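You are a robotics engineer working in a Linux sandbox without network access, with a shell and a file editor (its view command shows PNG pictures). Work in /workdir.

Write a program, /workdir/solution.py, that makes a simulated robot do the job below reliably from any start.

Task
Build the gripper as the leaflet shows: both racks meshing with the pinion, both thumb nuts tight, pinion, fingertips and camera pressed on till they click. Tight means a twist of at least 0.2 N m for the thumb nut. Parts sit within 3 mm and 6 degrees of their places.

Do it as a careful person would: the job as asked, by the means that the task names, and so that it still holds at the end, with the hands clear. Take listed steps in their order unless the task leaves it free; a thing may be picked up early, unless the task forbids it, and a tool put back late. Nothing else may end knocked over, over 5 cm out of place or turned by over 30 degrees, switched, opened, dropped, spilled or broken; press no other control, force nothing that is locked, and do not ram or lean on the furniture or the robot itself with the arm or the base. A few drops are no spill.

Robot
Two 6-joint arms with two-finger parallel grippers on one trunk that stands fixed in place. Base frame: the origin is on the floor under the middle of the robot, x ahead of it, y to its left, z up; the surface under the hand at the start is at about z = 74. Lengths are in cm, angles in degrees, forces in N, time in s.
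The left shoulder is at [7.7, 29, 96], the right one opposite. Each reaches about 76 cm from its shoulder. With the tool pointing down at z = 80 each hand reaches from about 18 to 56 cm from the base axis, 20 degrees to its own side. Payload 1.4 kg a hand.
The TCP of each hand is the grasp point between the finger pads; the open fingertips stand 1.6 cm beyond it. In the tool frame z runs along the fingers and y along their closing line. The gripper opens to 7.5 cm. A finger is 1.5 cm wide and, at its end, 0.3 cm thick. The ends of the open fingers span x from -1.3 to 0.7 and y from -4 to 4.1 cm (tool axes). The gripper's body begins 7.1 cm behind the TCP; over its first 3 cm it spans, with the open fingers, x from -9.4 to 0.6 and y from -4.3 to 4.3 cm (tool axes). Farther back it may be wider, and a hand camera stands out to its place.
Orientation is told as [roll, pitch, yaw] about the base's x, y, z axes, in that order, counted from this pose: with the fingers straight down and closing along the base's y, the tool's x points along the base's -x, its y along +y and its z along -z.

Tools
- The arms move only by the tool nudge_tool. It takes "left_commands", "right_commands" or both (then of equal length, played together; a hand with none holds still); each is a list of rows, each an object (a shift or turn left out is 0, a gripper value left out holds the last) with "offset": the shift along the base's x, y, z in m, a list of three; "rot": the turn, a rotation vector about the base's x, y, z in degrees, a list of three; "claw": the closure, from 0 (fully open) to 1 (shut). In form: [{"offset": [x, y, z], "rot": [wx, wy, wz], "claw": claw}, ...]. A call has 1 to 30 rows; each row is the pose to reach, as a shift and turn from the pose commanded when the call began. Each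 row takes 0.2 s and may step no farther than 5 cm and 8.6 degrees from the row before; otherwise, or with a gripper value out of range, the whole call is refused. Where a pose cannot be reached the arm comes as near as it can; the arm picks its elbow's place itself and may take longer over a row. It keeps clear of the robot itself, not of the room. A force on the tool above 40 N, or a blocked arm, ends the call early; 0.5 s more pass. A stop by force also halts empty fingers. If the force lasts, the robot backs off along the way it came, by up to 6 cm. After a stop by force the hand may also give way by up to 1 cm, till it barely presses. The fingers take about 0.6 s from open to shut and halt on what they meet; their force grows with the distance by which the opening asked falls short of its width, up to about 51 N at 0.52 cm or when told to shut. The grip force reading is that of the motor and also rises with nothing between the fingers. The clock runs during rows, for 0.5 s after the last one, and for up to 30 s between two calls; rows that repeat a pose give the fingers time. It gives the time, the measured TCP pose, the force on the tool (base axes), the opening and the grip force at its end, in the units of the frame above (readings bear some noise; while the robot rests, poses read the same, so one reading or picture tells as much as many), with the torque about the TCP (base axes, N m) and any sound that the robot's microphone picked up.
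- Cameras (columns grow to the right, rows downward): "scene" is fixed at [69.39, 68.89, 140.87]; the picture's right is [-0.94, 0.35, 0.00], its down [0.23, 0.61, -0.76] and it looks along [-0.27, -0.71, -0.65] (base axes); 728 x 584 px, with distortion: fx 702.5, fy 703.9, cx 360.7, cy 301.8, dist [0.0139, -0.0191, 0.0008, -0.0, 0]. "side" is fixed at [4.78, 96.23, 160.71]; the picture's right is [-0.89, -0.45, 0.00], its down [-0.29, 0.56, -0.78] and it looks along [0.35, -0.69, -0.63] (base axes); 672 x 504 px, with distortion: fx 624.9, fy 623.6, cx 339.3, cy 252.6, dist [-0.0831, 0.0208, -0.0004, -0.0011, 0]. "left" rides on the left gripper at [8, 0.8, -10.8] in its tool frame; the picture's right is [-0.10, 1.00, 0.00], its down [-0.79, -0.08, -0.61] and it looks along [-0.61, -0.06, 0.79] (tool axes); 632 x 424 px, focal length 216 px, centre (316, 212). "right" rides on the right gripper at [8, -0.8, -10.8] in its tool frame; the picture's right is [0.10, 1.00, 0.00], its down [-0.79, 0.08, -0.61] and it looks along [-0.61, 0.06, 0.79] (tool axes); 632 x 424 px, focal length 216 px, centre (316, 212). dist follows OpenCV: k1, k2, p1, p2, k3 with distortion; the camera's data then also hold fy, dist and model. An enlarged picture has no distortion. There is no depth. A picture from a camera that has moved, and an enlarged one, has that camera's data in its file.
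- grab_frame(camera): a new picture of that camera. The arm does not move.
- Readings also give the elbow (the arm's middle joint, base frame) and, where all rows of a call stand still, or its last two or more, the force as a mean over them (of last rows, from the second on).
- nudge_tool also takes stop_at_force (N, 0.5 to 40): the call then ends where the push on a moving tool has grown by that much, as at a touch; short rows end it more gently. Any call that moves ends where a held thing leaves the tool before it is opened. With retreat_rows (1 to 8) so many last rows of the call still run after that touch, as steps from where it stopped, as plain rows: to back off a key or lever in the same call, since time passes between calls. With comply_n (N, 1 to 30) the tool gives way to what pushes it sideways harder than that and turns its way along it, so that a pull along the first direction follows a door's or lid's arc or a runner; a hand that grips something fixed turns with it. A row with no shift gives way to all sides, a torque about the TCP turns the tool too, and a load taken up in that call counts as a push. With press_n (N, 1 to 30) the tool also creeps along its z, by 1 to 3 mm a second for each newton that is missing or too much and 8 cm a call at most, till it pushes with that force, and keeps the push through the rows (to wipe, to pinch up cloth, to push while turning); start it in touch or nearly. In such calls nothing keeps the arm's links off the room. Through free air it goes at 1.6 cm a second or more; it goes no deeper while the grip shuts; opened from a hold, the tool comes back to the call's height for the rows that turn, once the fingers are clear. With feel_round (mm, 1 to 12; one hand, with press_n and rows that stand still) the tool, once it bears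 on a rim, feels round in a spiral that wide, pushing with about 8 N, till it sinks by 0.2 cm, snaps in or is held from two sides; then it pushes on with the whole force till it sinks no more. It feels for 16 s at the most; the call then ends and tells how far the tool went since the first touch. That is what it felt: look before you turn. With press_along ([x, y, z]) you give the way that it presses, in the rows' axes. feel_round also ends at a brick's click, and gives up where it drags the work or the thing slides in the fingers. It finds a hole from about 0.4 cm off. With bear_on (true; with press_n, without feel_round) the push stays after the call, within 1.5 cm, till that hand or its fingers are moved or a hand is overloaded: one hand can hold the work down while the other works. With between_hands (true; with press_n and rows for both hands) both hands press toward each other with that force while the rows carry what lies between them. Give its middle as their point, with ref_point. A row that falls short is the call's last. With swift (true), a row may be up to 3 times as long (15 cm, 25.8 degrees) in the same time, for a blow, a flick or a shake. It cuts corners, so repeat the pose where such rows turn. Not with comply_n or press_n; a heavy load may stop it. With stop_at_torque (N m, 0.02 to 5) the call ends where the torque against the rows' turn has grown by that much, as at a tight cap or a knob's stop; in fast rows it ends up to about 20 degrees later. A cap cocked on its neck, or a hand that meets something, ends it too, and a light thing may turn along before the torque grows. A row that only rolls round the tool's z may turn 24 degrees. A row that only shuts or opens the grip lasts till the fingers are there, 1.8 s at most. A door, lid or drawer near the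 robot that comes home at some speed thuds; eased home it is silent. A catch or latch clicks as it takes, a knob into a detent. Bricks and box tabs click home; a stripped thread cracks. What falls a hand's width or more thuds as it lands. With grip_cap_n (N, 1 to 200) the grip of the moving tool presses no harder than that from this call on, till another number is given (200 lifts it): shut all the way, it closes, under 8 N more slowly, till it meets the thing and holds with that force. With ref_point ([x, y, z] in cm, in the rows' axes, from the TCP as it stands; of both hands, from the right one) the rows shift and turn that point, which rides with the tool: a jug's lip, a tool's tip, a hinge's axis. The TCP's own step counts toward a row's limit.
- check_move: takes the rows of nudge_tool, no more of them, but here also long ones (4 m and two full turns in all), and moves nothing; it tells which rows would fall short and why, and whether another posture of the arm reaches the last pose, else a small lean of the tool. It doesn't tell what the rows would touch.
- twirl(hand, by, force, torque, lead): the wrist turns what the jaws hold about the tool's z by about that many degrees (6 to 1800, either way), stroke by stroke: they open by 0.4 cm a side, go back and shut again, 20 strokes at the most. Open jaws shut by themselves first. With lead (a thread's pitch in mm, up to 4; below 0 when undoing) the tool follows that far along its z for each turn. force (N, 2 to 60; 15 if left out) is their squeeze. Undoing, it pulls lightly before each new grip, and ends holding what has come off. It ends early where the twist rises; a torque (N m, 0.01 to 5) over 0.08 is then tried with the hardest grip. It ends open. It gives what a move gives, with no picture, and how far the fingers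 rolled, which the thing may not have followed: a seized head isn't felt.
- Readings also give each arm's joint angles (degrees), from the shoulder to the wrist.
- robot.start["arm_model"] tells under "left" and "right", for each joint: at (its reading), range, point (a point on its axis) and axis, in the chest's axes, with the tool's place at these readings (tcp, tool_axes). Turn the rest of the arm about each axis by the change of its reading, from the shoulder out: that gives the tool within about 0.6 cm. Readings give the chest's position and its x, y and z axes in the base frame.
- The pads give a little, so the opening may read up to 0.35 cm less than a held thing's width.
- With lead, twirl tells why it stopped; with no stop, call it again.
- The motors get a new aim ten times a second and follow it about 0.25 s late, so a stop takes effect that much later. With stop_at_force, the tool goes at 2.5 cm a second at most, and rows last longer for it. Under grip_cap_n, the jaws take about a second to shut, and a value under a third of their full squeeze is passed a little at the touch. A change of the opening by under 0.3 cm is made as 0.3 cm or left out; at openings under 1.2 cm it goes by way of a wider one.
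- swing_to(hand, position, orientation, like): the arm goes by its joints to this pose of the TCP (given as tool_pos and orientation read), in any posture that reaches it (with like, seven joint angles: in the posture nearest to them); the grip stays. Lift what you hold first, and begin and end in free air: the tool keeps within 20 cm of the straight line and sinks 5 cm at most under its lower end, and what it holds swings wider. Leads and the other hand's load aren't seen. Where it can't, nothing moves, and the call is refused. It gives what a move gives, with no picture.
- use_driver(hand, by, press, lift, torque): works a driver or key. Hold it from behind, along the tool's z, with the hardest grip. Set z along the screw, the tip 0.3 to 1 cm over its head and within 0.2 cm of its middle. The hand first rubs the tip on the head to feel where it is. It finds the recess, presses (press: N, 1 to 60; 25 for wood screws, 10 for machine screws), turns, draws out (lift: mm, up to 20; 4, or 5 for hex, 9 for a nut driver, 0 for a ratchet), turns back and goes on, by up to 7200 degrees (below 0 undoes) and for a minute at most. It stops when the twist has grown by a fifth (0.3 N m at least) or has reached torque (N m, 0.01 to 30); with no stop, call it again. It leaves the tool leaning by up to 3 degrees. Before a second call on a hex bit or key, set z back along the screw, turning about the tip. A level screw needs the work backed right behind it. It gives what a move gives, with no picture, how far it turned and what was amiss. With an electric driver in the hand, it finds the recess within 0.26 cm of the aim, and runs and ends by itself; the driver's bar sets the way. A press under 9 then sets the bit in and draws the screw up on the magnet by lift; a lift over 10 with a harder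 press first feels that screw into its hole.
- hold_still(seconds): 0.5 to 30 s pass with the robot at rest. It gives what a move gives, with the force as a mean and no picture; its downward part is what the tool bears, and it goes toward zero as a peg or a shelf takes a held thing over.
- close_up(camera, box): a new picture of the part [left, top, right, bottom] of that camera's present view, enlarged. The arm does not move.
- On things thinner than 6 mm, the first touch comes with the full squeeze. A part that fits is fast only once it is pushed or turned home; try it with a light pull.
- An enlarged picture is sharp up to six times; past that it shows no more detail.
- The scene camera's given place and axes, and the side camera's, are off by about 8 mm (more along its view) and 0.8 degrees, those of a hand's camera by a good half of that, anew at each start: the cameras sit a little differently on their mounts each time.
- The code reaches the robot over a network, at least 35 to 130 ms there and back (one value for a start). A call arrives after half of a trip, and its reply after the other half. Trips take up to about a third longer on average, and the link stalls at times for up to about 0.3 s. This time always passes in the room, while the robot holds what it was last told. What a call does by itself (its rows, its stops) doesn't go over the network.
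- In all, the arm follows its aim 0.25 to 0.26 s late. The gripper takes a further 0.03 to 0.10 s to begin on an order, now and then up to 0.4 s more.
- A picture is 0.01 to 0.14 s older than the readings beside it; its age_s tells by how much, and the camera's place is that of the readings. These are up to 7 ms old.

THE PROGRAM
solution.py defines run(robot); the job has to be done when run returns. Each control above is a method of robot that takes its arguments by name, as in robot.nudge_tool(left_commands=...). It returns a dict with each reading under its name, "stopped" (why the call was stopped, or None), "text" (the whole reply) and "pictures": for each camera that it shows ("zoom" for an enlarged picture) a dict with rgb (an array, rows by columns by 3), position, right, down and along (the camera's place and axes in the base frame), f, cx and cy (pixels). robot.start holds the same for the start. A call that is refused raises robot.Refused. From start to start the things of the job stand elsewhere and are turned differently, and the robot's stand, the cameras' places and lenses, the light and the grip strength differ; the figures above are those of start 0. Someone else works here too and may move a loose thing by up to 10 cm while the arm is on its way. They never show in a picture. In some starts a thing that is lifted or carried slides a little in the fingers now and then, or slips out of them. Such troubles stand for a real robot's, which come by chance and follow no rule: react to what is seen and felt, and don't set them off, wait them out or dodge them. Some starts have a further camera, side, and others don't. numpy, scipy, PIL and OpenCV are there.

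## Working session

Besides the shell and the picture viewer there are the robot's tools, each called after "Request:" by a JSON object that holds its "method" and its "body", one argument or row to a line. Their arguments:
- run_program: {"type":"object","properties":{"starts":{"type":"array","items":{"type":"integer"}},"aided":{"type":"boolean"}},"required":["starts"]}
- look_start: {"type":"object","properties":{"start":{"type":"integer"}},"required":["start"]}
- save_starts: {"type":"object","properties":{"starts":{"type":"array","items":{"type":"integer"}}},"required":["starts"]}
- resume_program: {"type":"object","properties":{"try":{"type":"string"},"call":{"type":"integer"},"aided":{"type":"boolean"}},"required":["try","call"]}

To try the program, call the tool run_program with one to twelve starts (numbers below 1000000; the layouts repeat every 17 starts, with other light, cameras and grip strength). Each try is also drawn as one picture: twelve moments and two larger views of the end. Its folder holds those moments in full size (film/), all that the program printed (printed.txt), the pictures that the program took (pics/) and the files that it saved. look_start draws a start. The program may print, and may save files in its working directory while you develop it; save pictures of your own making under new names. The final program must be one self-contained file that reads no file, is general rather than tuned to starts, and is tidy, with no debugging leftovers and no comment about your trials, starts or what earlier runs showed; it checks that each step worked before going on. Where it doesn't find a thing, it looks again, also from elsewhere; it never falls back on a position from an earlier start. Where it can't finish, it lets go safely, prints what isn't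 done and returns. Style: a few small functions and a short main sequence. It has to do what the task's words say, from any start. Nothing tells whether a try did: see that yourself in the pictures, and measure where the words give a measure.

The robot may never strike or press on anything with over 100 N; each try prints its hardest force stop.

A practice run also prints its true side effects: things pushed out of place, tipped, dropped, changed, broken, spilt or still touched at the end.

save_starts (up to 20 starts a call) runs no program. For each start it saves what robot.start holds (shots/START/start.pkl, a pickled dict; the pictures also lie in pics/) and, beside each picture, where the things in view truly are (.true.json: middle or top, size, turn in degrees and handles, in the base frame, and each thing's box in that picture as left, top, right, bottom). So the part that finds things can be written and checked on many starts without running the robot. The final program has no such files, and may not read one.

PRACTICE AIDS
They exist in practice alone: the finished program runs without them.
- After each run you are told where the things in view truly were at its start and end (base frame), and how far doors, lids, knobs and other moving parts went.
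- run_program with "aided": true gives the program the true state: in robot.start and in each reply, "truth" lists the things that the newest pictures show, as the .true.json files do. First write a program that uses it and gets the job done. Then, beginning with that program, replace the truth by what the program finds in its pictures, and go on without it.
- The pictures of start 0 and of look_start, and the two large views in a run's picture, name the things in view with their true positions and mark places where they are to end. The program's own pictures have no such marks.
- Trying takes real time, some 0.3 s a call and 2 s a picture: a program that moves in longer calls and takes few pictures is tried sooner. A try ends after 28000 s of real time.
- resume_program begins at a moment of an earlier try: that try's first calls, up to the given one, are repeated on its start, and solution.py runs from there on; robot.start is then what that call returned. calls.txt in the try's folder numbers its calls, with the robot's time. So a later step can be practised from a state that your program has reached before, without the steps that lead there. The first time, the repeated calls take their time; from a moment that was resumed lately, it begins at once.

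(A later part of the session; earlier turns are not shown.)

Request:
{"method": "run_program", "body": {
  "starts": [11]
}}

```text
start 11: the program ran to its end; ended at 1 s after 8 calls; force stops 0; side effects: none; picture: runs/003_start11/film.png
truly, at the start (base frame, cm): gripper body middle [60.9, 4.2, 77.8], turned 1.0 degrees; servo middle [67.4, -5.6, 76.2], turned -29.0 degrees; ball bearing middle [50.0, 13.0, 75.5], turned -61.0 degrees; cover plate middle [52.6, -15.1, 75.7], turned 35.0 degrees; gear rack middle [35.8, 13.9, 76.4], turned 40.0 degrees; black spacer middle [50.0, 17.9, 75.1], turned 148.0 degrees; gripper finger middle [40.7, -35.9, 77.0], turned -144.0 degrees; gear rack middle [52.0, 30.3, 76.4], turned 16.0 degrees; black spacer middle [36.7, 26.6, 75.1], turned 67.0 degrees; gripper finger middle [67.4, -24.3, 77.0], turned -116.0 degrees; brass pinion middle [45.4, 7.3, 74.9], turned 170.0 degrees; thumb nut middle [62.9, -41.4, 74.6], turned 105.0 degrees; rubber fingertip middle [45.0, -28.4, 74.7], turned -149.0 degrees; thumb nut middle [32.3, -15.3, 74.6], turned 88.0 degrees; rubber fingertip middle [48.3, 2.4, 74.7], turned -108.0 degrees; wrist camera middle [40.4, -9.9, 74.8], turned -3.0 degrees
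truly, at the end (base frame, cm): gripper body middle [60.9, 4.2, 77.8], turned 1.0 degrees; servo middle [67.4, -5.6, 76.2], turned -29.0 degrees; ball bearing middle [50.0, 13.0, 75.5], turned -61.0 degrees; cover plate middle [52.6, -15.1, 75.7], turned 35.0 degrees; gear rack middle [35.8, 13.9, 76.4], turned 40.0 degrees; black spacer middle [50.0, 17.9, 75.1], turned 148.0 degrees; gripper finger middle [40.7, -35.9, 77.0], turned -144.0 degrees; gear rack middle [52.0, 30.3, 76.4], turned 16.0 degrees; black spacer middle [36.7, 26.6, 75.1], turned 67.0 degrees; gripper finger middle [67.4, -24.3, 77.0], turned -116.0 degrees; brass pinion middle [45.4, 7.3, 74.9], turned 170.0 degrees; thumb nut middle [62.9, -41.4, 74.6], turned 105.0 degrees; rubber fingertip middle [45.0, -28.4, 74.7], turned -149.0 degrees; thumb nut middle [32.3, -15.3, 74.6], turned 88.0 degrees; rubber fingertip middle [48.3, 2.4, 74.7], turned -108.0 degrees; wrist camera middle [40.4, -9.9, 74.8], turned -3.0 degrees
```

```bash
cd /workdir; python3 - <<'EOF'
import cv2,numpy as np,json
# stitch the enlarged pictures on a 6x canvas
C=np.zeros((584*6,728*6,3),np.uint8)
j0=json.load(open('runs/003_start11/pics/000_scene.json'))
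for i in range(1,9):
    im=cv2.imread(f'runs/003_start11/pics/{i:03d}_zoom.png'); j=json.load(open(f'runs/003_start11/pics/{i:03d}_zoom.json'))
    s=j0['f']*6/j['f']
    M=np.array([[s,0,j0['cx']*6-s*j['cx']],[0,s,j0['cy']*6-s*j['cy']]])
    w=cv2.warpAffine(im,M,C.shape[1::-1]); m=cv2.warpAffine(im*0+255,M,C.shape[1::-1])==255
    C[m]=w[m]
cv2.imwrite('m.png',C[100:1900,2000:4100])
EOF
```

```text
(no output)
```

View /workdir/m.png

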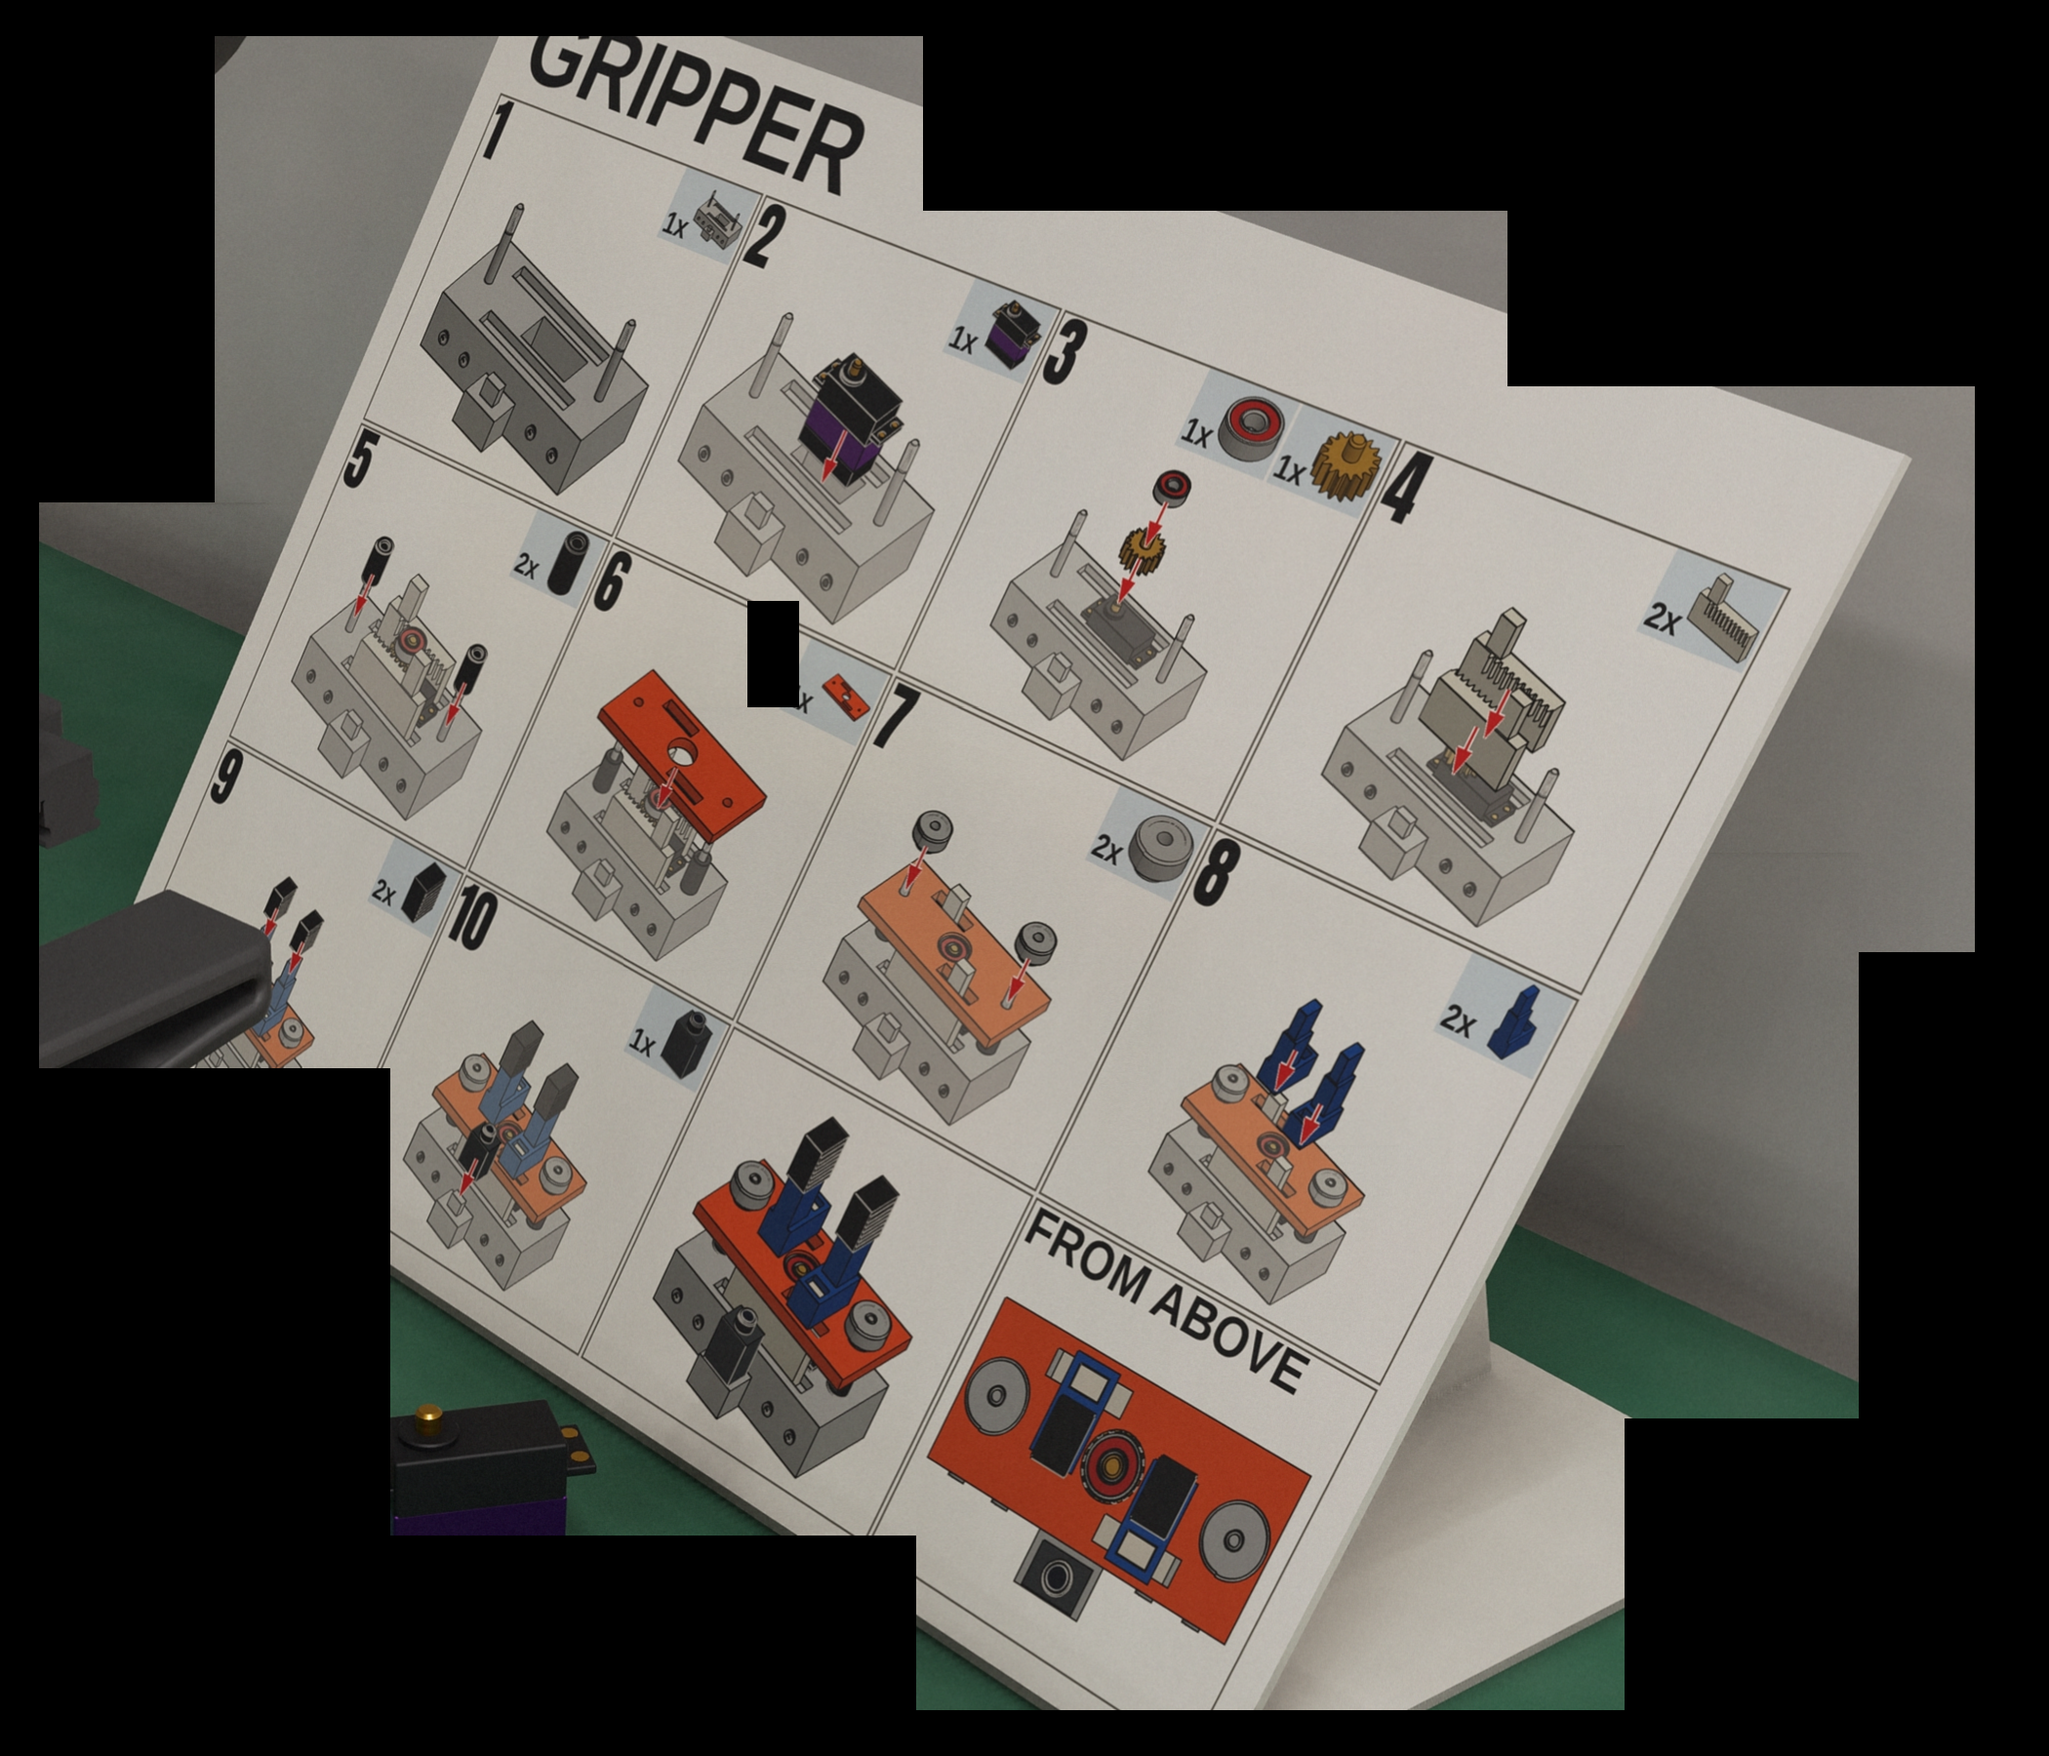

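```bash
cd /workdir; cp m.png leaflet.png
cat > solution.py <<'EOF'
import numpy as np, os, sys, time
from scipy.spatial.transform import Rotation as Rot
R0=np.diag([-1.,1,-1])
def pose(r,h): return np.array(r[h+'_tool_pos']), Rot.from_euler('xyz',r[h+'_orientation'],degrees=True).as_matrix()@R0
def run(robot):
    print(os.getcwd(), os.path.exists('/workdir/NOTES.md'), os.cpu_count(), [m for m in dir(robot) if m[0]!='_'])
    r=robot.start
    def mv(d,rot=(0,0,0),n=1,claw=None,hold=0,**k):
        nonlocal r
        rows=[dict(offset=list(np.array(d)*(i+1)/n/100),rot=list(np.array(rot)*(i+1)/n)) for i in range(n)]
        rows+=[dict(rows[-1]) for _ in range(hold)]
        if claw is not None:
            for x in rows: x['claw']=claw
        p0=np.array(r['left_tool_pos']);t=time.time()
        r=robot.nudge_tool(left_commands=rows,**k)
        print(d,'->',np.round(np.array(r['left_tool_pos'])-p0,2),r['left_orientation'],r['left_wrist_force'],r['t'],r['stopped'],round(time.time()-t,2))
    mv([10,0,-8],n=5); print(r['text']); print(r['pictures'].keys())
    mv([0,0,0])
    for ax in range(3):
        for sg in (1,-1):
            for i in range(6):
                d=[0,0,0]; d[ax]=0.15*sg
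                mv(d)
    t=time.time();robot.grab_frame(camera='left');print(time.time()-t)
    t=time.time();q=robot.close_up(camera='left',box=[230,130,400,244]);print(time.time()-t,q['text'])
    print(robot.check_move(left_commands=[dict(offset=[.5,0,0])]))
EOF
```

```text
(no output)
```

Request:
{"method": "run_program", "body": {
  "starts": [0]
}}

```text
start 0: the program ran to its end; ended at 29 s after 41 calls; force stops 0; side effects: none; picture: runs/004_start0/film.png
truly, at the start (base frame, cm): gripper body middle [48.7, 13.7, 77.8], turned -6.0 degrees; servo middle [28.4, 26.9, 76.2], turned 175.0 degrees; ball bearing middle [43.9, 23.8, 75.5], turned -61.0 degrees; cover plate middle [42.3, -5.3, 75.7], turned 12.0 degrees; gear rack middle [62.2, 8.8, 76.4], turned 173.0 degrees; black spacer middle [62.6, 23.7, 75.1], turned 83.0 degrees; gripper finger middle [44.4, -17.9, 77.0], turned 67.0 degrees; gear rack middle [38.5, 37.7, 76.4], turned 85.0 degrees; black spacer middle [48.1, 28.9, 75.1], turned -94.0 degrees; gripper finger middle [56.6, -5.5, 77.0], turned 88.0 degrees; brass pinion middle [32.0, 0.2, 74.9], turned -159.0 degrees; thumb nut middle [34.0, 10.2, 74.6], turned -147.0 degrees; rubber fingertip middle [37.3, -14.3, 74.7], turned -119.0 degrees; thumb nut middle [63.0, -6.6, 74.6], turned 66.0 degrees; rubber fingertip middle [47.9, -31.1, 74.7], turned -46.0 degrees; wrist camera middle [38.3, 20.7, 74.8], turned 76.0 degrees
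truly, at the end (base frame, cm): gripper body middle [48.7, 13.7, 77.8], turned -6.0 degrees; servo middle [28.4, 26.9, 76.2], turned 175.0 degrees; ball bearing middle [43.9, 23.8, 75.5], turned -61.0 degrees; cover plate middle [42.3, -5.3, 75.7], turned 12.0 degrees; gear rack middle [62.2, 8.8, 76.4], turned 173.0 degrees; black spacer middle [62.6, 23.7, 75.1], turned 83.0 degrees; gripper finger middle [44.4, -17.9, 77.0], turned 67.0 degrees; gear rack middle [38.5, 37.7, 76.4], turned 85.0 degrees; black spacer middle [48.1, 28.9, 75.1], turned -94.0 degrees; gripper finger middle [56.6, -5.5, 77.0], turned 88.0 degrees; brass pinion middle [32.0, 0.2, 74.9], turned -159.0 degrees; thumb nut middle [34.0, 10.2, 74.6], turned -147.0 degrees; rubber fingertip middle [37.3, -14.3, 74.7], turned -119.0 degrees; thumb nut middle [63.0, -6.6, 74.6], turned 66.0 degrees; rubber fingertip middle [47.9, -31.1, 74.7], turned -46.0 degrees; wrist camera middle [38.3, 20.7, 74.8], turned 76.0 degrees
> [0.08 0.02 0.01] [0.4, 0.2, -0.5] [6.7, -2.4, 0.5] 12.0 None 0.37
[0, 0.15, 0] -> [-0.07  0.1  -0.12] [0.5, 0.4, -0.5] [5.7, -3.0, 1.9] 12.8 None 0.51
[0, 0.15, 0] -> [-0.07  0.07 -0.12] [0.6, 0.5, -0.4] [6.6, -3.7, 0.6] 13.5 None 0.5
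[0, 0.15, 0] -> [ 0.    0.05 -0.05] [0.5, 0.5, -0.4] [7.9, -3.0, 0.1] 14.2 None 0.41
[0, 0.15, 0] -> [-0.03  0.23 -0.09] [0.6, 0.7, -0.4] [6.7, -4.1, -0.1] 15.0 None 0.51
[0, 0.15, 0] -> [ 0.02  0.2  -0.05] [0.7, 0.8, -0.4] [7.6, -4.4, 0.0] 15.7 None 0.51
[0, -0.15, 0] -> [0. 0. 0.] [0.7, 0.8, -0.4] [6.2, -3.0, 0.1] 16.5 None 1.01
[0, -0.15, 0] -> [-0.03 -0.08  0.  ] [0.7, 0.8, -0.5] [3.5, -2.1, -0.6] 17.2 None 0.39
[0, -0.15, 0] -> [-0.02 -0.04  0.  ] [0.7, 0.8, -0.6] [3.7, -1.8, -0.4] 18.0 None 0.46
[0, -0.15, 0] -> [-0.03 -0.06  0.  ] [0.7, 0.8, -0.6] [1.6, 0.1, -0.4] 18.7 None 0.38
[0, -0.15, 0] -> [-0.01 -0.02  0.01] [0.7, 0.8, -0.7] [1.2, 0.0, -0.8] 19.4 None 0.47
[0, -0.15, 0] -> [-0.04 -0.08 -0.01] [0.7, 0.8, -0.8] [-0.8, 2.1, -1.8] 20.2 None 0.39
[0, 0, 0.15] -> [-0.01 -0.03  0.01] [0.7, 0.8, -0.8] [-1.8, 1.1, -2.5] 20.9 None 0.49
[0, 0, 0.15] -> [0.01 0.01 0.03] [0.7, 0.8, -0.8] [-2.9, 1.2, -2.3] 21.7 None 0.84
[0, 0, 0.15] -> [ 0.04 -0.03  0.12] [0.7, 0.8, -0.8] [-3.0, 2.1, -2.7] 22.4 None 0.45
[0, 0, 0.15] -> [-0.07  0.03  0.04] [0.7, 0.9, -0.8] [-0.9, 1.3, -2.4] 23.2 None 0.34
[0, 0, 0.15] -> [-0.03 -0.01  0.14] [0.8, 1.1, -0.8] [-2.0, 1.7, -2.9] 23.9 None 0.32
[0, 0, 0.15] -> [-0.02  0.01  0.02] [0.8, 1.1, -0.8] [-1.9, 2.1, -2.9] 24.7 None 0.35
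[0, 0, -0.15] -> [ 0.02 -0.02  0.02] [0.8, 1.0, -0.8] [-2.6, 1.6, -3.2] 25.4 None 0.32
[0, 0, -0.15] -> [ 0.03 -0.01  0.  ] [0.7, 1.0, -0.8] [-2.2, 1.9, -3.5] 26.2 None 0.33
[0, 0, -0.15] -> [0.01 0.   0.  ] [0.7, 0.9, -0.8] [0.2, 0.1, -1.1] 27.0 None 0.9
[0, 0, -0.15] -> [ 0.   -0.01  0.  ] [0.7, 0.9, -0.9] [1.9, 0.3, -1.6] 27.7 None 0.48
[0, 0, -0.15] -> [ 0.08 -0.01  0.01] [0.6, 0.7, -0.9] [2.9, -0.5, -0.3] 28.5 None 0.47
[0, 0, -0.15] -> [ 0.12 -0.06 -0.03] [0.5, 0.5, -0.9] [1.5, 0.0, 0.3] 29.2 None 0.51
0.686699390411377
0.749382495880127 3.72 times; it has an f, cx and cy of its own
{'stopped': None, 'text': 'left hand would fall short: row 1 (row 1: joint 4 at its end (1 is at the shoulder); short by 41.5 cm and 0.0 degrees; no clear posture reaches the last pose from here)', 'left hand would fall short': 'row 1 (row 1: joint 4 at its end (1 is at the shoulder); short by 41.5 cm and 0.0 degrees; no clear posture reaches the last pose from here)', 'pictures': {}}
```

```bash
cd /workdir; ls runs; cat runs/*/printed.txt | tail -n 75 | cut -c1-600 | grep -v "^{'stopped': None, 'text': '" | head -70
```

```text
001_start0
003_start11
004_start0
2.37 times; it has an f, cx and cy of its own
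{'position': array([  4.78,  96.23, 160.71]), 'right': array([-0.8909, -0.4542,  0.    ]), 'down': array([-0.2864,  0.5618, -0.7761]), 'along': array([ 0.3525, -0.6915, -0.6306]), 'f': 1479.4, 'cx': 634.4, 'cy': 403.8, 'age_s': 0.114, 'rgb': (506, 672, 3)}
/workdir/runs/004_start0 True 2 ['Refused', 'start']
[10, 0, -8] -> [ 9.27  0.11 -7.73] [0.5, 0.4, -0.1] [-6.1, 3.2, -1.2] 1.6 None 0.83
t: 1.6
left_tool_pos: [40.03, 12.92, 88.71]
left_orientation: [0.5, 0.4, -0.1]
left_wrist_force: [-6.1, 3.2, -1.2]
left_torque: [0.07, 0.07, 0.09]
left_finger_gap: 7.5
left_grip_force: 0.1
left_joint angles: [24.1, 36.0, 0.0, 78.4, 66.2, 90.3, 24.0]
left_elbow: [21.99, 22.91, 117.39]
right_tool_pos: [31.09, -13.28, 97.09]
right_orientation: [0.4, -1.6, 0.5]
right_wrist_force: [-0.7, -0.2, 0.1]
right_torque: [0.0, 0.0, 0.01]
right_finger_gap: 7.5
right_grip_force: 0.1
right_joint angles: [29.8, 13.2, 0.0, 91.6, 73.5, 90.4, 29.3]
right_elbow: [13.02, -26.01, 121.7]
left joints allow a turn about the tool's z of: [140.0, -90.0]
chest position: [-0.01, -0.01, 96.0]
chest axes: [[1.0, 0.0, 0.0], [0.0, 1.0, 0.0], [0.0, 0.0, 1.0]]
dict_keys([])
[0, 0, 0] -> [ 0.09 -0.02  0.04] [0.4, 0.2, -0.3] [-7.1, 2.9, -0.7] 2.3 None 0.35
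[0.15, 0, 0] -> [ 0.24 -0.1   0.12] [0.3, -0.2, -0.4] [-9.0, 2.7, -2.0] 3.0 None 0.4
[0.15, 0, 0] -> [ 0.39 -0.09  0.  ] [0.1, -0.5, -0.4] [-7.9, 2.9, -0.8] 3.8 None 0.37
[0.15, 0, 0] -> [0.26 0.   0.04] [0.0, -0.7, -0.4] [-9.0, 3.5, -2.6] 4.5 None 0.41
[0.15, 0, 0] -> [ 0.19 -0.05 -0.02] [0.0, -0.8, -0.4] [-8.1, 2.5, -2.2] 5.3 None 0.35
[0.15, 0, 0] -> [ 0.05  0.02 -0.05] [0.0, -0.8, -0.4] [-8.5, 3.1, -0.4] 6.0 None 1.07
[0.15, 0, 0] -> [ 0.23 -0.05  0.1 ] [-0.1, -0.9, -0.4] [-9.6, 3.6, -1.7] 6.8 None 0.37
[-0.15, 0, 0] -> [-0.03  0.02  0.  ] [0.0, -0.8, -0.4] [-5.4, 2.3, -0.4] 7.5 None 0.37
[-0.15, 0, 0] -> [-0.02 -0.01  0.  ] [0.0, -0.9, -0.5] [-2.5, -0.2, 1.3] 8.3 None 0.37
[-0.15, 0, 0] -> [ 0.    0.   -0.01] [0.0, -0.9, -0.5] [2.0, -1.5, 1.4] 9.0 None 0.36
[-0.15, 0, 0] -> [-0.16  0.04 -0.09] [0.1, -0.6, -0.5] [3.2, -1.4, 2.0] 9.8 None 0.37
[-0.15, 0, 0] -> [-0.21  0.12 -0.2 ] [0.3, -0.1, -0.5] [4.5, -2.2, 1.3] 10.5 None 0.42
[-0.15, 0, 0] -> [-0.31  0.05 -0.26] [0.5, 0.3, -0.6] [6.3, -2.7, 1.0] 11.3 None 0.89
[0, 0.15, 0] -> [0.08 0.02 0.01] [0.4, 0.2, -0.5] [6.7, -2.4, 0.5] 12.0 None 0.37
[0, 0.15, 0] -> [-0.07  0.1  -0.12] [0.5, 0.4, -0.5] [5.7, -3.0, 1.9] 12.8 None 0.51
[0, 0.15, 0] -> [-0.07  0.07 -0.12] [0.6, 0.5, -0.4] [6.6, -3.7, 0.6] 13.5 None 0.5
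[0, 0.15, 0] -> [ 0.    0.05 -0.05] [0.5, 0.5, -0.4] [7.9, -3.0, 0.1] 14.2 None 0.41
[0, 0.15, 0] -> [-0.03  0.23 -0.09] [0.6, 0.7, -0.4] [6.7, -4.1, -0.1] 15.0 None 0.51
[0, 0.15, 0] -> [ 0.02  0.2  -0.05] [0.7, 0.8, -0.4] [7.6, -4.4, 0.0] 15.7 None 0.51
[0, -0.15, 0] -> [0. 0. 0.] [0.7, 0.8, -0.4] [6.2, -3.0, 0.1] 16.5 None 1.01
[0, -0.15, 0] -> [-0.03 -0.08  0.  ] [0.7, 0.8, -0.5] [3.5, -2.1, -0.6] 17.2 None 0.39
[0, -0.15, 0] -> [-0.02 -0.04  0.  ] [0.7, 0.8, -0.6] [3.7, -1.8, -0.4] 18.0 None 0.46
[0, -0.15, 0] -> [-0.03 -0.06  0.  ] [0.7, 0.8, -0.6] [1.6, 0.1, -0.4] 18.7 None 0.38
[0, -0.15, 0] -> [-0.01 -0.02  0.01] [0.7, 0.8, -0.7] [1.2, 0.0, -0.8] 19.4 None 0.47
[0, -0.15, 0] -> [-0.04 -0.08 -0.01] [0.7, 0.8, -0.8] [-0.8, 2.1, -1.8] 20.2 None 0.39
[0, 0, 0.15] -> [-0.01 -0.03  0.01] [0.7, 0.8, -0.8] [-1.8, 1.1, -2.5] 20.9 None 0.49
[0, 0, 0.15] -> [0.01 0.01 0.03] [0.7, 0.8, -0.8] [-2.9, 1.2, -2.3] 21.7 None 0.84
[0, 0, 0.15] -> [ 0.04 -0.03  0.12] [0.7, 0.8, -0.8] [-3.0, 2.1, -2.7] 22.4 None 0.45
[0, 0, 0.15] -> [-0.07  0.03  0.04] [0.7, 0.9, -0.8] [-0.9, 1.3, -2.4] 23.2 None 0.34
[0, 0, 0.15] -> [-0.03 -0.01  0.14] [0.8, 1.1, -0.8] [-2.0, 1.7, -2.9] 23.9 None 0.32
[0, 0, 0.15] -> [-0.02  0.01  0.02] [0.8, 1.1, -0.8] [-1.9, 2.1, -2.9] 24.7 None 0.35
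[0, 0, -0.15] -> [ 0.02 -0.02  0.02] [0.8, 1.0, -0.8] [-2.6, 1.6, -3.2] 25.4 None 0.32
[0, 0, -0.15] -> [ 0.03 -0.01  0.  ] [0.7, 1.0, -0.8] [-2.2, 1.9, -3.5] 26.2 None 0.33
[0, 0, -0.15] -> [0.01 0.   0.  ] [0.7, 0.9, -0.8] [0.2, 0.1, -1.1] 27.0 None 0.9
[0, 0, -0.15] -> [ 0.   -0.01  0.  ] [0.7, 0.9, -0.9] [1.9, 0.3, -1.6] 27.7 None 0.48
[0, 0, -0.15] -> [ 0.08 -0.01  0.01] [0.6, 0.7, -0.9] [2.9, -0.5, -0.3] 28.5 None 0.47
[0, 0, -0.15] -> [ 0.12 -0.06 -0.03] [0.5, 0.5, -0.9] [1.5, 0.0, 0.3] 29.2 None 0.51
0.686699390411377
0.749382495880127 3.72 times; it has an f, cx and cy of its own
```

```bash
mkdir -p /workdir/dev; cd /workdir; cat > dev/kin.py <<'EOF'
import numpy as np, pickle
from scipy.spatial.transform import Rotation as Rot
R0=np.diag([-1.,1,-1])
J=[0,1,3,4,5,6]
def T_(R=np.eye(3),p=(0,0,0)):
    T=np.eye(4);T[:3,:3]=R;T[:3,3]=p;return T
def inv(T): return T_(T[:3,:3].T,-T[:3,:3].T@T[:3,3])
def rv(v): return Rot.from_rotvec(v).as_matrix()
def lg(R): return Rot.from_matrix(R).as_rotvec()
def epose(p,e): return T_(Rot.from_euler('xyz',e,degrees=True).as_matrix()@R0,p)
def euler(T): return Rot.from_matrix(T[:3,:3]@R0).as_euler('xyz',degrees=True)
def pose(r,h): return epose(r[h+'_tool_pos'],r[h+'_orientation'])
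class Kin:
    def __init__(s,start,h):
        m=start['arm_model'][h]; s.h=h
        s.q0=np.radians(m['at'])[J]; s.rng=np.radians(m['range'])[J]
        s.P=np.array(m['point'])[J]+[0,0,96]; s.A=np.array(m['axis'])[J]; s.A/=np.linalg.norm(s.A,axis=1)[:,None]
        s.T0=T_(Rot.from_matrix(np.array(m['tool_axes']).T).as_matrix(),np.array(m['tcp'])+[0,0,96])
    def fk(s,q,jac=False):
        T=np.eye(4);ax=[];pt=[]
        for a,p,d in zip(s.A,s.P,q-s.q0):
            ax.append(T[:3,:3]@a);pt.append(T[:3,:3]@p+T[:3,3])
            R=rv(a*d);T=T@T_(R,p-R@p)
        T=T@s.T0
        if not jac: return T
        ax=np.array(ax);return T,np.hstack([np.cross(ax,T[:3,3]-np.array(pt)),ax]).T
    def ik(s,T,q):
        q=np.array(q,float)
        for _ in range(40):
            F,Jm=s.fk(q,True);e=np.r_[T[:3,3]-F[:3,3],lg(T[:3,:3]@F[:3,:3].T)]
            d=np.linalg.solve(Jm,e); q+=d*min(1,.3/np.abs(d).max())
            if np.abs(d).max()<1e-7: break
        return q
    def q(s,r):
        q=np.radians(r[s.h+'_joint angles'])[J];F,Jm=s.fk(q,True);T=pose(r,s.h)
        e=np.r_[T[:3,3]-F[:3,3],lg(T[:3,:3]@F[:3,:3].T)]
        W=np.r_[[1/.01]*3,[1/5e-4]*3]
        A=np.vstack([Jm*W[:,None],np.eye(6)/5e-4]);return q+np.linalg.lstsq(A,np.r_[e*W,np.zeros(6)],rcond=None)[0]
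class Rob:
    "logs every reply; tracks the commanded pose"
    def __init__(s,robot):
        s.robot=robot;s.r=robot.start;s.log=[];s.k={h:Kin(robot.start,h) for h in('left','right')};s.cmd={h:pose(s.r,h) for h in s.k}
    def rec(s,kind,r,**k):
        s.log.append(dict(kind=kind,r=r,cmd={h:T.copy() for h,T in s.cmd.items()},**k));return r
    def swing(s,h,T,**k):
        s.r=s.robot.swing_to(hand=h,position=list(map(float,T[:3,3])),orientation=list(map(float,euler(T))),**k);s.cmd[h]=T.copy();return s.rec('swing',s.r,h=h)
    def rows(s,h,Ts,claw=None,tag=None,**k):
        C=s.cmd[h];rows=[]
        for T in Ts:
            rows.append(dict(offset=list(map(float,(T[:3,3]-C[:3,3])/100)),rot=list(map(float,np.degrees(lg(T[:3,:3]@C[:3,:3].T))))))
            if claw is not None: rows[-1]['claw']=claw
        s.r=s.robot.nudge_tool(**{h+'_commands':rows},**k);s.cmd[h]=Ts[-1].copy();return s.rec('move',s.r,h=h,tag=tag)
    def line(s,h,T,hold=0,step=3,**k):
        C=s.cmd[h];w=lg(T[:3,:3]@C[:3,:3].T);d=T[:3,3]-C[:3,3]
        n=int(max(np.linalg.norm(d)/step,np.degrees(np.linalg.norm(w))/7))+1
        Ts=[T_(rv(w*i/n)@C[:3,:3],C[:3,3]+d*i/n) for i in range(1,n+1)]+[T]*hold
        for i in range(0,len(Ts),30): r=s.rows(h,Ts[i:i+30],**k)
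        return r
    def pic(s,cam,box=None,tag=None):
        r=s.robot.close_up(camera=cam,box=list(map(int,box))) if box is not None else s.robot.grab_frame(camera=cam)
        s.rec('pic',r,cam=cam,box=box,tag=tag,state=s.r);return r['pictures']['zoom' if box is not None else cam]
    def save(s): pickle.dump(dict(start=s.robot.start,log=s.log),open('log.pkl','wb'))
EOF
cat > solution.py <<'EOF'
import sys; sys.path.insert(0,'/workdir/dev')
from kin import *
def run(robot):
    b=Rob(robot);h='left';k=b.k[h]
    T=epose([42,12,90],[0,0,0])
    b.swing(h,T); q0=k.ik(T,k.q(b.r))
    for j in range(6):
        amp=[2,2,2,5,5,5][j]
        for a in list(np.linspace(0,1,7))[1:]+list(np.linspace(1,-1,13))[1:]+list(np.linspace(-1,0,7))[1:]:
            q=q0.copy();q[j]+=np.radians(a*amp)
            b.rows(h,[k.fk(q)],tag=(j,a*amp))
    b.rec('hold',robot.hold_still(seconds=3))
    b.save()
EOF
```

```text
(no output)
```

Request:
{"method": "run_program", "body": {
  "starts": [0]
}}

```text
start 0: the program ran to its end; ended at 113 s after 146 calls; force stops 0; side effects: none; picture: runs/005_start0/film.png
truly, at the start (base frame, cm): gripper body middle [48.7, 13.7, 77.8], turned -6.0 degrees; servo middle [28.4, 26.9, 76.2], turned 175.0 degrees; ball bearing middle [43.9, 23.8, 75.5], turned -61.0 degrees; cover plate middle [42.3, -5.3, 75.7], turned 12.0 degrees; gear rack middle [62.2, 8.8, 76.4], turned 173.0 degrees; black spacer middle [62.6, 23.7, 75.1], turned 83.0 degrees; gripper finger middle [44.4, -17.9, 77.0], turned 67.0 degrees; gear rack middle [38.5, 37.7, 76.4], turned 85.0 degrees; black spacer middle [48.1, 28.9, 75.1], turned -94.0 degrees; gripper finger middle [56.6, -5.5, 77.0], turned 88.0 degrees; brass pinion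 middle [32.0, 0.2, 74.9], turned -159.0 degrees; thumb nut middle [34.0, 10.2, 74.6], turned -147.0 degrees; rubber fingertip middle [37.3, -14.3, 74.7], turned -119.0 degrees; thumb nut middle [63.0, -6.6, 74.6], turned 66.0 degrees; rubber fingertip middle [47.9, -31.1, 74.7], turned -46.0 degrees; wrist camera middle [38.3, 20.7, 74.8], turned 76.0 degrees
truly, at the end (base frame, cm): gripper body middle [48.7, 13.7, 77.8], turned -6.0 degrees; servo middle [28.4, 26.9, 76.2], turned 175.0 degrees; ball bearing middle [43.9, 23.8, 75.5], turned -61.0 degrees; cover plate middle [42.3, -5.3, 75.7], turned 12.0 degrees; gear rack middle [62.2, 8.8, 76.4], turned 173.0 degrees; black spacer middle [62.6, 23.7, 75.1], turned 83.0 degrees; gripper finger middle [44.4, -17.9, 77.0], turned 67.0 degrees; gear rack middle [38.5, 37.7, 76.4], turned 85.0 degrees; black spacer middle [48.1, 28.9, 75.1], turned -94.0 degrees; gripper finger middle [56.6, -5.5, 77.0], turned 88.0 degrees; brass pinion middle [32.0, 0.2, 74.9], turned -159.0 degrees; thumb nut middle [34.0, 10.2, 74.6], turned -147.0 degrees; rubber fingertip middle [37.3, -14.3, 74.7], turned -119.0 degrees; thumb nut middle [63.0, -6.6, 74.6], turned 66.0 degrees; rubber fingertip middle [47.9, -31.1, 74.7], turned -46.0 degrees; wrist camera middle [38.3, 20.7, 74.8], turned 76.0 degrees
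```

```bash
cd /workdir; cat > dev/a1.py <<'EOF'
from kin import *
import glob
np.set_printoptions(precision=2,suppress=True,linewidth=200)
L=pickle.load(open(sorted(glob.glob('/workdir/runs/*/log.pkl'))[-1],'rb'));k=Kin(L['start'],'left')
rows={}
for e in L['log']:
    r=e['r'];q=k.q(r);qc=k.ik(e['cmd']['left'],q)
    if e['kind']!='move': print(e['kind'],np.degrees(qc-q),np.degrees(q)-np.array(r['left_joint angles'])[J]);q0=qc;continue
    j,a=e['tag'];F,Jm=k.fk(q,True);Jm[:3]/=100
    tau=Jm.T@np.r_[r['left_wrist_force'],r['left_torque']]
    rows.setdefault(j,[]).append([a,np.degrees(q-q0)[j],np.degrees(qc-q)[j],tau[j]])
    last=np.degrees(qc-q)
for j,v in rows.items():
    v=np.array(v).T;print('joint',j,'kp Nm/rad',np.polyfit(np.radians(v[2]),v[3],1));print(v[[1,2]])
EOF
python3 dev/a1.py
```

```text
swing [-0.08  0.52 -1.54 -0.02 -0.3  -0.98] [-0.01  0.02  0.02 -0.   -0.   -0.  ]
hold [ 0.09  0.25  0.18 -0.04  0.61  0.5 ] [ 0.03 -0.01 -0.    0.02 -0.01  0.02]
joint 0 kp Nm/rad [-36.44   0.03]
[[ 0.13  0.37  0.62  0.87  1.44  1.47  1.43  1.37  1.23  1.    0.8   0.29 -0.1  -0.45 -0.79 -0.88 -1.44 -1.72 -1.52 -1.43 -1.39 -0.73 -0.62 -0.53]
 [ 0.2   0.3   0.38  0.47  0.23  0.53  0.24 -0.03 -0.23 -0.33 -0.47 -0.29 -0.23 -0.21 -0.21 -0.46 -0.22 -0.28 -0.14  0.1   0.39  0.07  0.28  0.53]]
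joint 1 kp Nm/rad [-6.64  0.35]
[[-0.47 -0.46 -0.22 -0.22  0.59  0.55  0.59  0.58  0.58  0.57  0.56  0.56  0.55  0.47  0.48  0.36  0.37 -0.68 -0.67 -0.66 -0.66 -0.62 -0.65 -0.56]
 [ 0.8   1.13  1.22  1.56  1.08  1.45  1.07  0.75  0.42  0.09 -0.22 -0.56 -0.88 -1.13 -1.48 -1.7  -2.04 -1.32 -1.   -0.67 -0.34 -0.05  0.32  0.56]]
joint 2 kp Nm/rad [-118.3     0.19]
[[ 0.25  0.34  0.74  0.71  0.86  1.41  1.38  1.38  1.29  1.3   0.73  0.72  0.71  0.17 -0.38 -0.37 -1.16 -1.12 -1.17 -1.05 -1.1  -1.09 -0.65 -0.38]
 [ 0.09  0.32  0.26  0.62  0.81  0.59  0.28 -0.04 -0.29 -0.63 -0.4  -0.72 -1.05 -0.83 -0.62 -0.97 -0.51 -0.88 -0.49 -0.29  0.1   0.42  0.32  0.38]]
joint 3 kp Nm/rad [-25.14   0.58]
[[ 0.02  0.8   1.9   2.38  3.63  4.32  4.29  3.91  3.05  2.52  1.22  0.73 -0.18 -1.06 -1.5  -2.3  -2.95 -4.07 -4.15 -4.06 -2.87 -2.26 -1.69  0.01]
 [ 0.82  0.87  0.6   0.95  0.54  0.68 -0.13 -0.58 -0.55 -0.86 -0.39 -0.73 -0.66 -0.6  -1.   -1.03 -1.21 -0.93 -0.01  0.73  0.37  0.59  0.85 -0.01]]
joint 4 kp Nm/rad [-5.05  0.02]
[[ 0.31  0.88  1.61  2.51  3.39  4.2   4.19  4.11  3.2   2.31  1.67  0.68  0.12 -0.9  -1.8  -2.62 -3.21 -4.12 -4.11 -4.   -3.22 -2.37 -1.75 -0.8 ]
 [ 0.53  0.79  0.89  0.82  0.77  0.8  -0.02 -0.78 -0.7  -0.65 -0.84 -0.68 -0.96 -0.77 -0.7  -0.71 -0.95 -0.88 -0.05  0.67  0.72  0.7   0.92  0.8 ]]
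joint 5 kp Nm/rad [-4.94 -0.05]
[[ 0.19  0.87  1.59  2.47  3.38  3.96  4.14  3.79  3.21  2.2   1.38  0.74 -0.31 -1.22 -1.72 -2.63 -3.61 -4.4  -4.5  -4.03 -3.08 -2.6  -1.6  -0.69]
 [ 0.65  0.8   0.91  0.87  0.79  1.04  0.03 -0.45 -0.71 -0.53 -0.55 -0.74 -0.53 -0.45 -0.78 -0.7  -0.56 -0.6   0.34  0.69  0.58  0.94  0.77  0.69]]
```

```bash
cd /workdir; cat > dev/plot.py <<'EOF'
import numpy as np,cv2
def panel(series,w=420,h=300,title='',xl=None,yl=None,line=False):
    im=np.full((h,w,3),255,np.uint8)
    X=np.concatenate([np.asarray(s[0],float) for s in series]);Y=np.concatenate([np.asarray(s[1],float) for s in series])
    xl=xl or (X.min(),X.max());yl=yl or (Y.min(),Y.max())
    f=lambda x,y:(int(35+(x-xl[0])/(xl[1]-xl[0]+1e-9)*(w-45)),int(h-18-(y-yl[0])/(yl[1]-yl[0]+1e-9)*(h-35)))
    for ax,l in enumerate((xl,yl)):
        st=10**np.floor(np.log10((l[1]-l[0]+1e-9)/3));st*=[1,2,5][int(np.searchsorted([7,15],(l[1]-l[0])/st))]
        for t in np.arange(np.ceil(l[0]/st)*st,l[1]+1e-9,st):
            a,b=(f(t,yl[0]),f(t,yl[1])) if ax==0 else (f(xl[0],t),f(xl[1],t))
            cv2.line(im,a,b,(220,220,220));cv2.putText(im,'%g'%round(t,6),(a[0]-8,h-4) if ax==0 else (0,a[1]+4),0,.35,(0,0,0))
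    for s,c in zip(series,[(255,0,0),(0,0,255),(0,150,0),(0,140,255),(200,0,200),(0,0,0)]*3):
        P=[f(x,y) for x,y in zip(*s)]
        for p in P: cv2.circle(im,p,2,c,-1)
        if line: cv2.polylines(im,[np.array(P)],0,c)
    cv2.putText(im,title,(40,12),0,.45,(0,0,0));return im
def grid(ims,n,fn='/workdir/m.png'):
    h=max(i.shape[0] for i in ims);w=max(i.shape[1] for i in ims)
    ims=[cv2.copyMakeBorder(i,0,h-i.shape[0],0,w-i.shape[1],0) for i in ims];ims+=[ims[0]*0]*(-len(ims)%n)
    cv2.imwrite(fn,np.vstack([np.hstack(ims[i:i+n]) for i in range(0,len(ims),n)]))
EOF
cat > solution.py <<'EOF'
import sys; sys.path.insert(0,'/workdir/dev')
from kin import *
def run(robot):
    b=Rob(robot);h='left';k=b.k[h];rng=np.random.default_rng(0)
    T=epose([45,15,90],[0,0,0])
    b.swing(h,T); q0=k.ik(T,k.q(b.r))
    A=np.radians([1.6,3.2,2.2,2.5,2.5,2.5])
    for mode in range(3):
      for i in range(110):
        q=k.q(b.r);s=np.where(np.abs(q0-q)>np.radians(.7),np.sign(q0-q),rng.choice([-1,1],6))
        u=s*A*rng.uniform(.15,1,6)
        if mode==0: qs=[q+u,q+u]
        if mode==1: qs=[q+u*1.5,q]
        if mode==2: qs=[q+u,q+u,q+u,q]
        if mode>0: qs=[q]+qs
        b.rows(h,[k.fk(x) for x in qs],tag=(mode,q,u),swift=True)
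    b.save()
EOF
cat > dev/a2.py <<'EOF'
from kin import *
from plot import *
import glob
L=pickle.load(open(sorted(glob.glob('/workdir/runs/*/log.pkl'))[-1],'rb'));k=Kin(L['start'],'left')
D=[[],[],[]]
for e in L['log'][1:]:
    m,q,u=e['tag'];D[m].append(np.degrees([u*(1.5 if m==1 else 1),k.q(e['r'])-q]))
D=np.array(D)
grid([panel([(D[m,:,0,j],D[m,:,1,j]) for m in range(3)],520,400,f'j{j} move vs cmd: blue step, red pulse, green long pulse') for j in range(6)],3)
print(np.diff([e['r']['t'] for e in L['log']])[[5,6,150,151,250,251]])
EOF
```

```text
(no output)
```

Request:
{"method": "run_program", "body": {
  "starts": [0]
}}

```text
start 0: the program ran to its end; ended at 408 s after 331 calls; force stops 0; side effects: none; picture: runs/006_start0/film.png
truly, at the start (base frame, cm): gripper body middle [48.7, 13.7, 77.8], turned -6.0 degrees; servo middle [28.4, 26.9, 76.2], turned 175.0 degrees; ball bearing middle [43.9, 23.8, 75.5], turned -61.0 degrees; cover plate middle [42.3, -5.3, 75.7], turned 12.0 degrees; gear rack middle [62.2, 8.8, 76.4], turned 173.0 degrees; black spacer middle [62.6, 23.7, 75.1], turned 83.0 degrees; gripper finger middle [44.4, -17.9, 77.0], turned 67.0 degrees; gear rack middle [38.5, 37.7, 76.4], turned 85.0 degrees; black spacer middle [48.1, 28.9, 75.1], turned -94.0 degrees; gripper finger middle [56.6, -5.5, 77.0], turned 88.0 degrees; brass pinion middle [32.0, 0.2, 74.9], turned -159.0 degrees; thumb nut middle [34.0, 10.2, 74.6], turned -147.0 degrees; rubber fingertip middle [37.3, -14.3, 74.7], turned -119.0 degrees; thumb nut middle [63.0, -6.6, 74.6], turned 66.0 degrees; rubber fingertip middle [47.9, -31.1, 74.7], turned -46.0 degrees; wrist camera middle [38.3, 20.7, 74.8], turned 76.0 degrees
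truly, at the end (base frame, cm): gripper body middle [48.7, 13.7, 77.8], turned -6.0 degrees; servo middle [28.4, 26.9, 76.2], turned 175.0 degrees; ball bearing middle [43.9, 23.8, 75.5], turned -61.0 degrees; cover plate middle [42.3, -5.3, 75.7], turned 12.0 degrees; gear rack middle [62.2, 8.8, 76.4], turned 173.0 degrees; black spacer middle [62.6, 23.7, 75.1], turned 83.0 degrees; gripper finger middle [44.4, -17.9, 77.0], turned 67.0 degrees; gear rack middle [38.5, 37.7, 76.4], turned 85.0 degrees; black spacer middle [48.1, 28.9, 75.1], turned -94.0 degrees; gripper finger middle [56.6, -5.5, 77.0], turned 88.0 degrees; brass pinion middle [32.0, 0.2, 74.9], turned -159.0 degrees; thumb nut middle [34.0, 10.2, 74.6], turned -147.0 degrees; rubber fingertip middle [37.3, -14.3, 74.7], turned -119.0 degrees; thumb nut middle [63.0, -6.6, 74.6], turned 66.0 degrees; rubber fingertip middle [47.9, -31.1, 74.7], turned -46.0 degrees; wrist camera middle [38.3, 20.7, 74.8], turned 76.0 degrees
```

```bash
cd /workdir; python3 dev/a2.py
```

```text
[1.1 1.  1.1 1.2 1.6 1.5]
```

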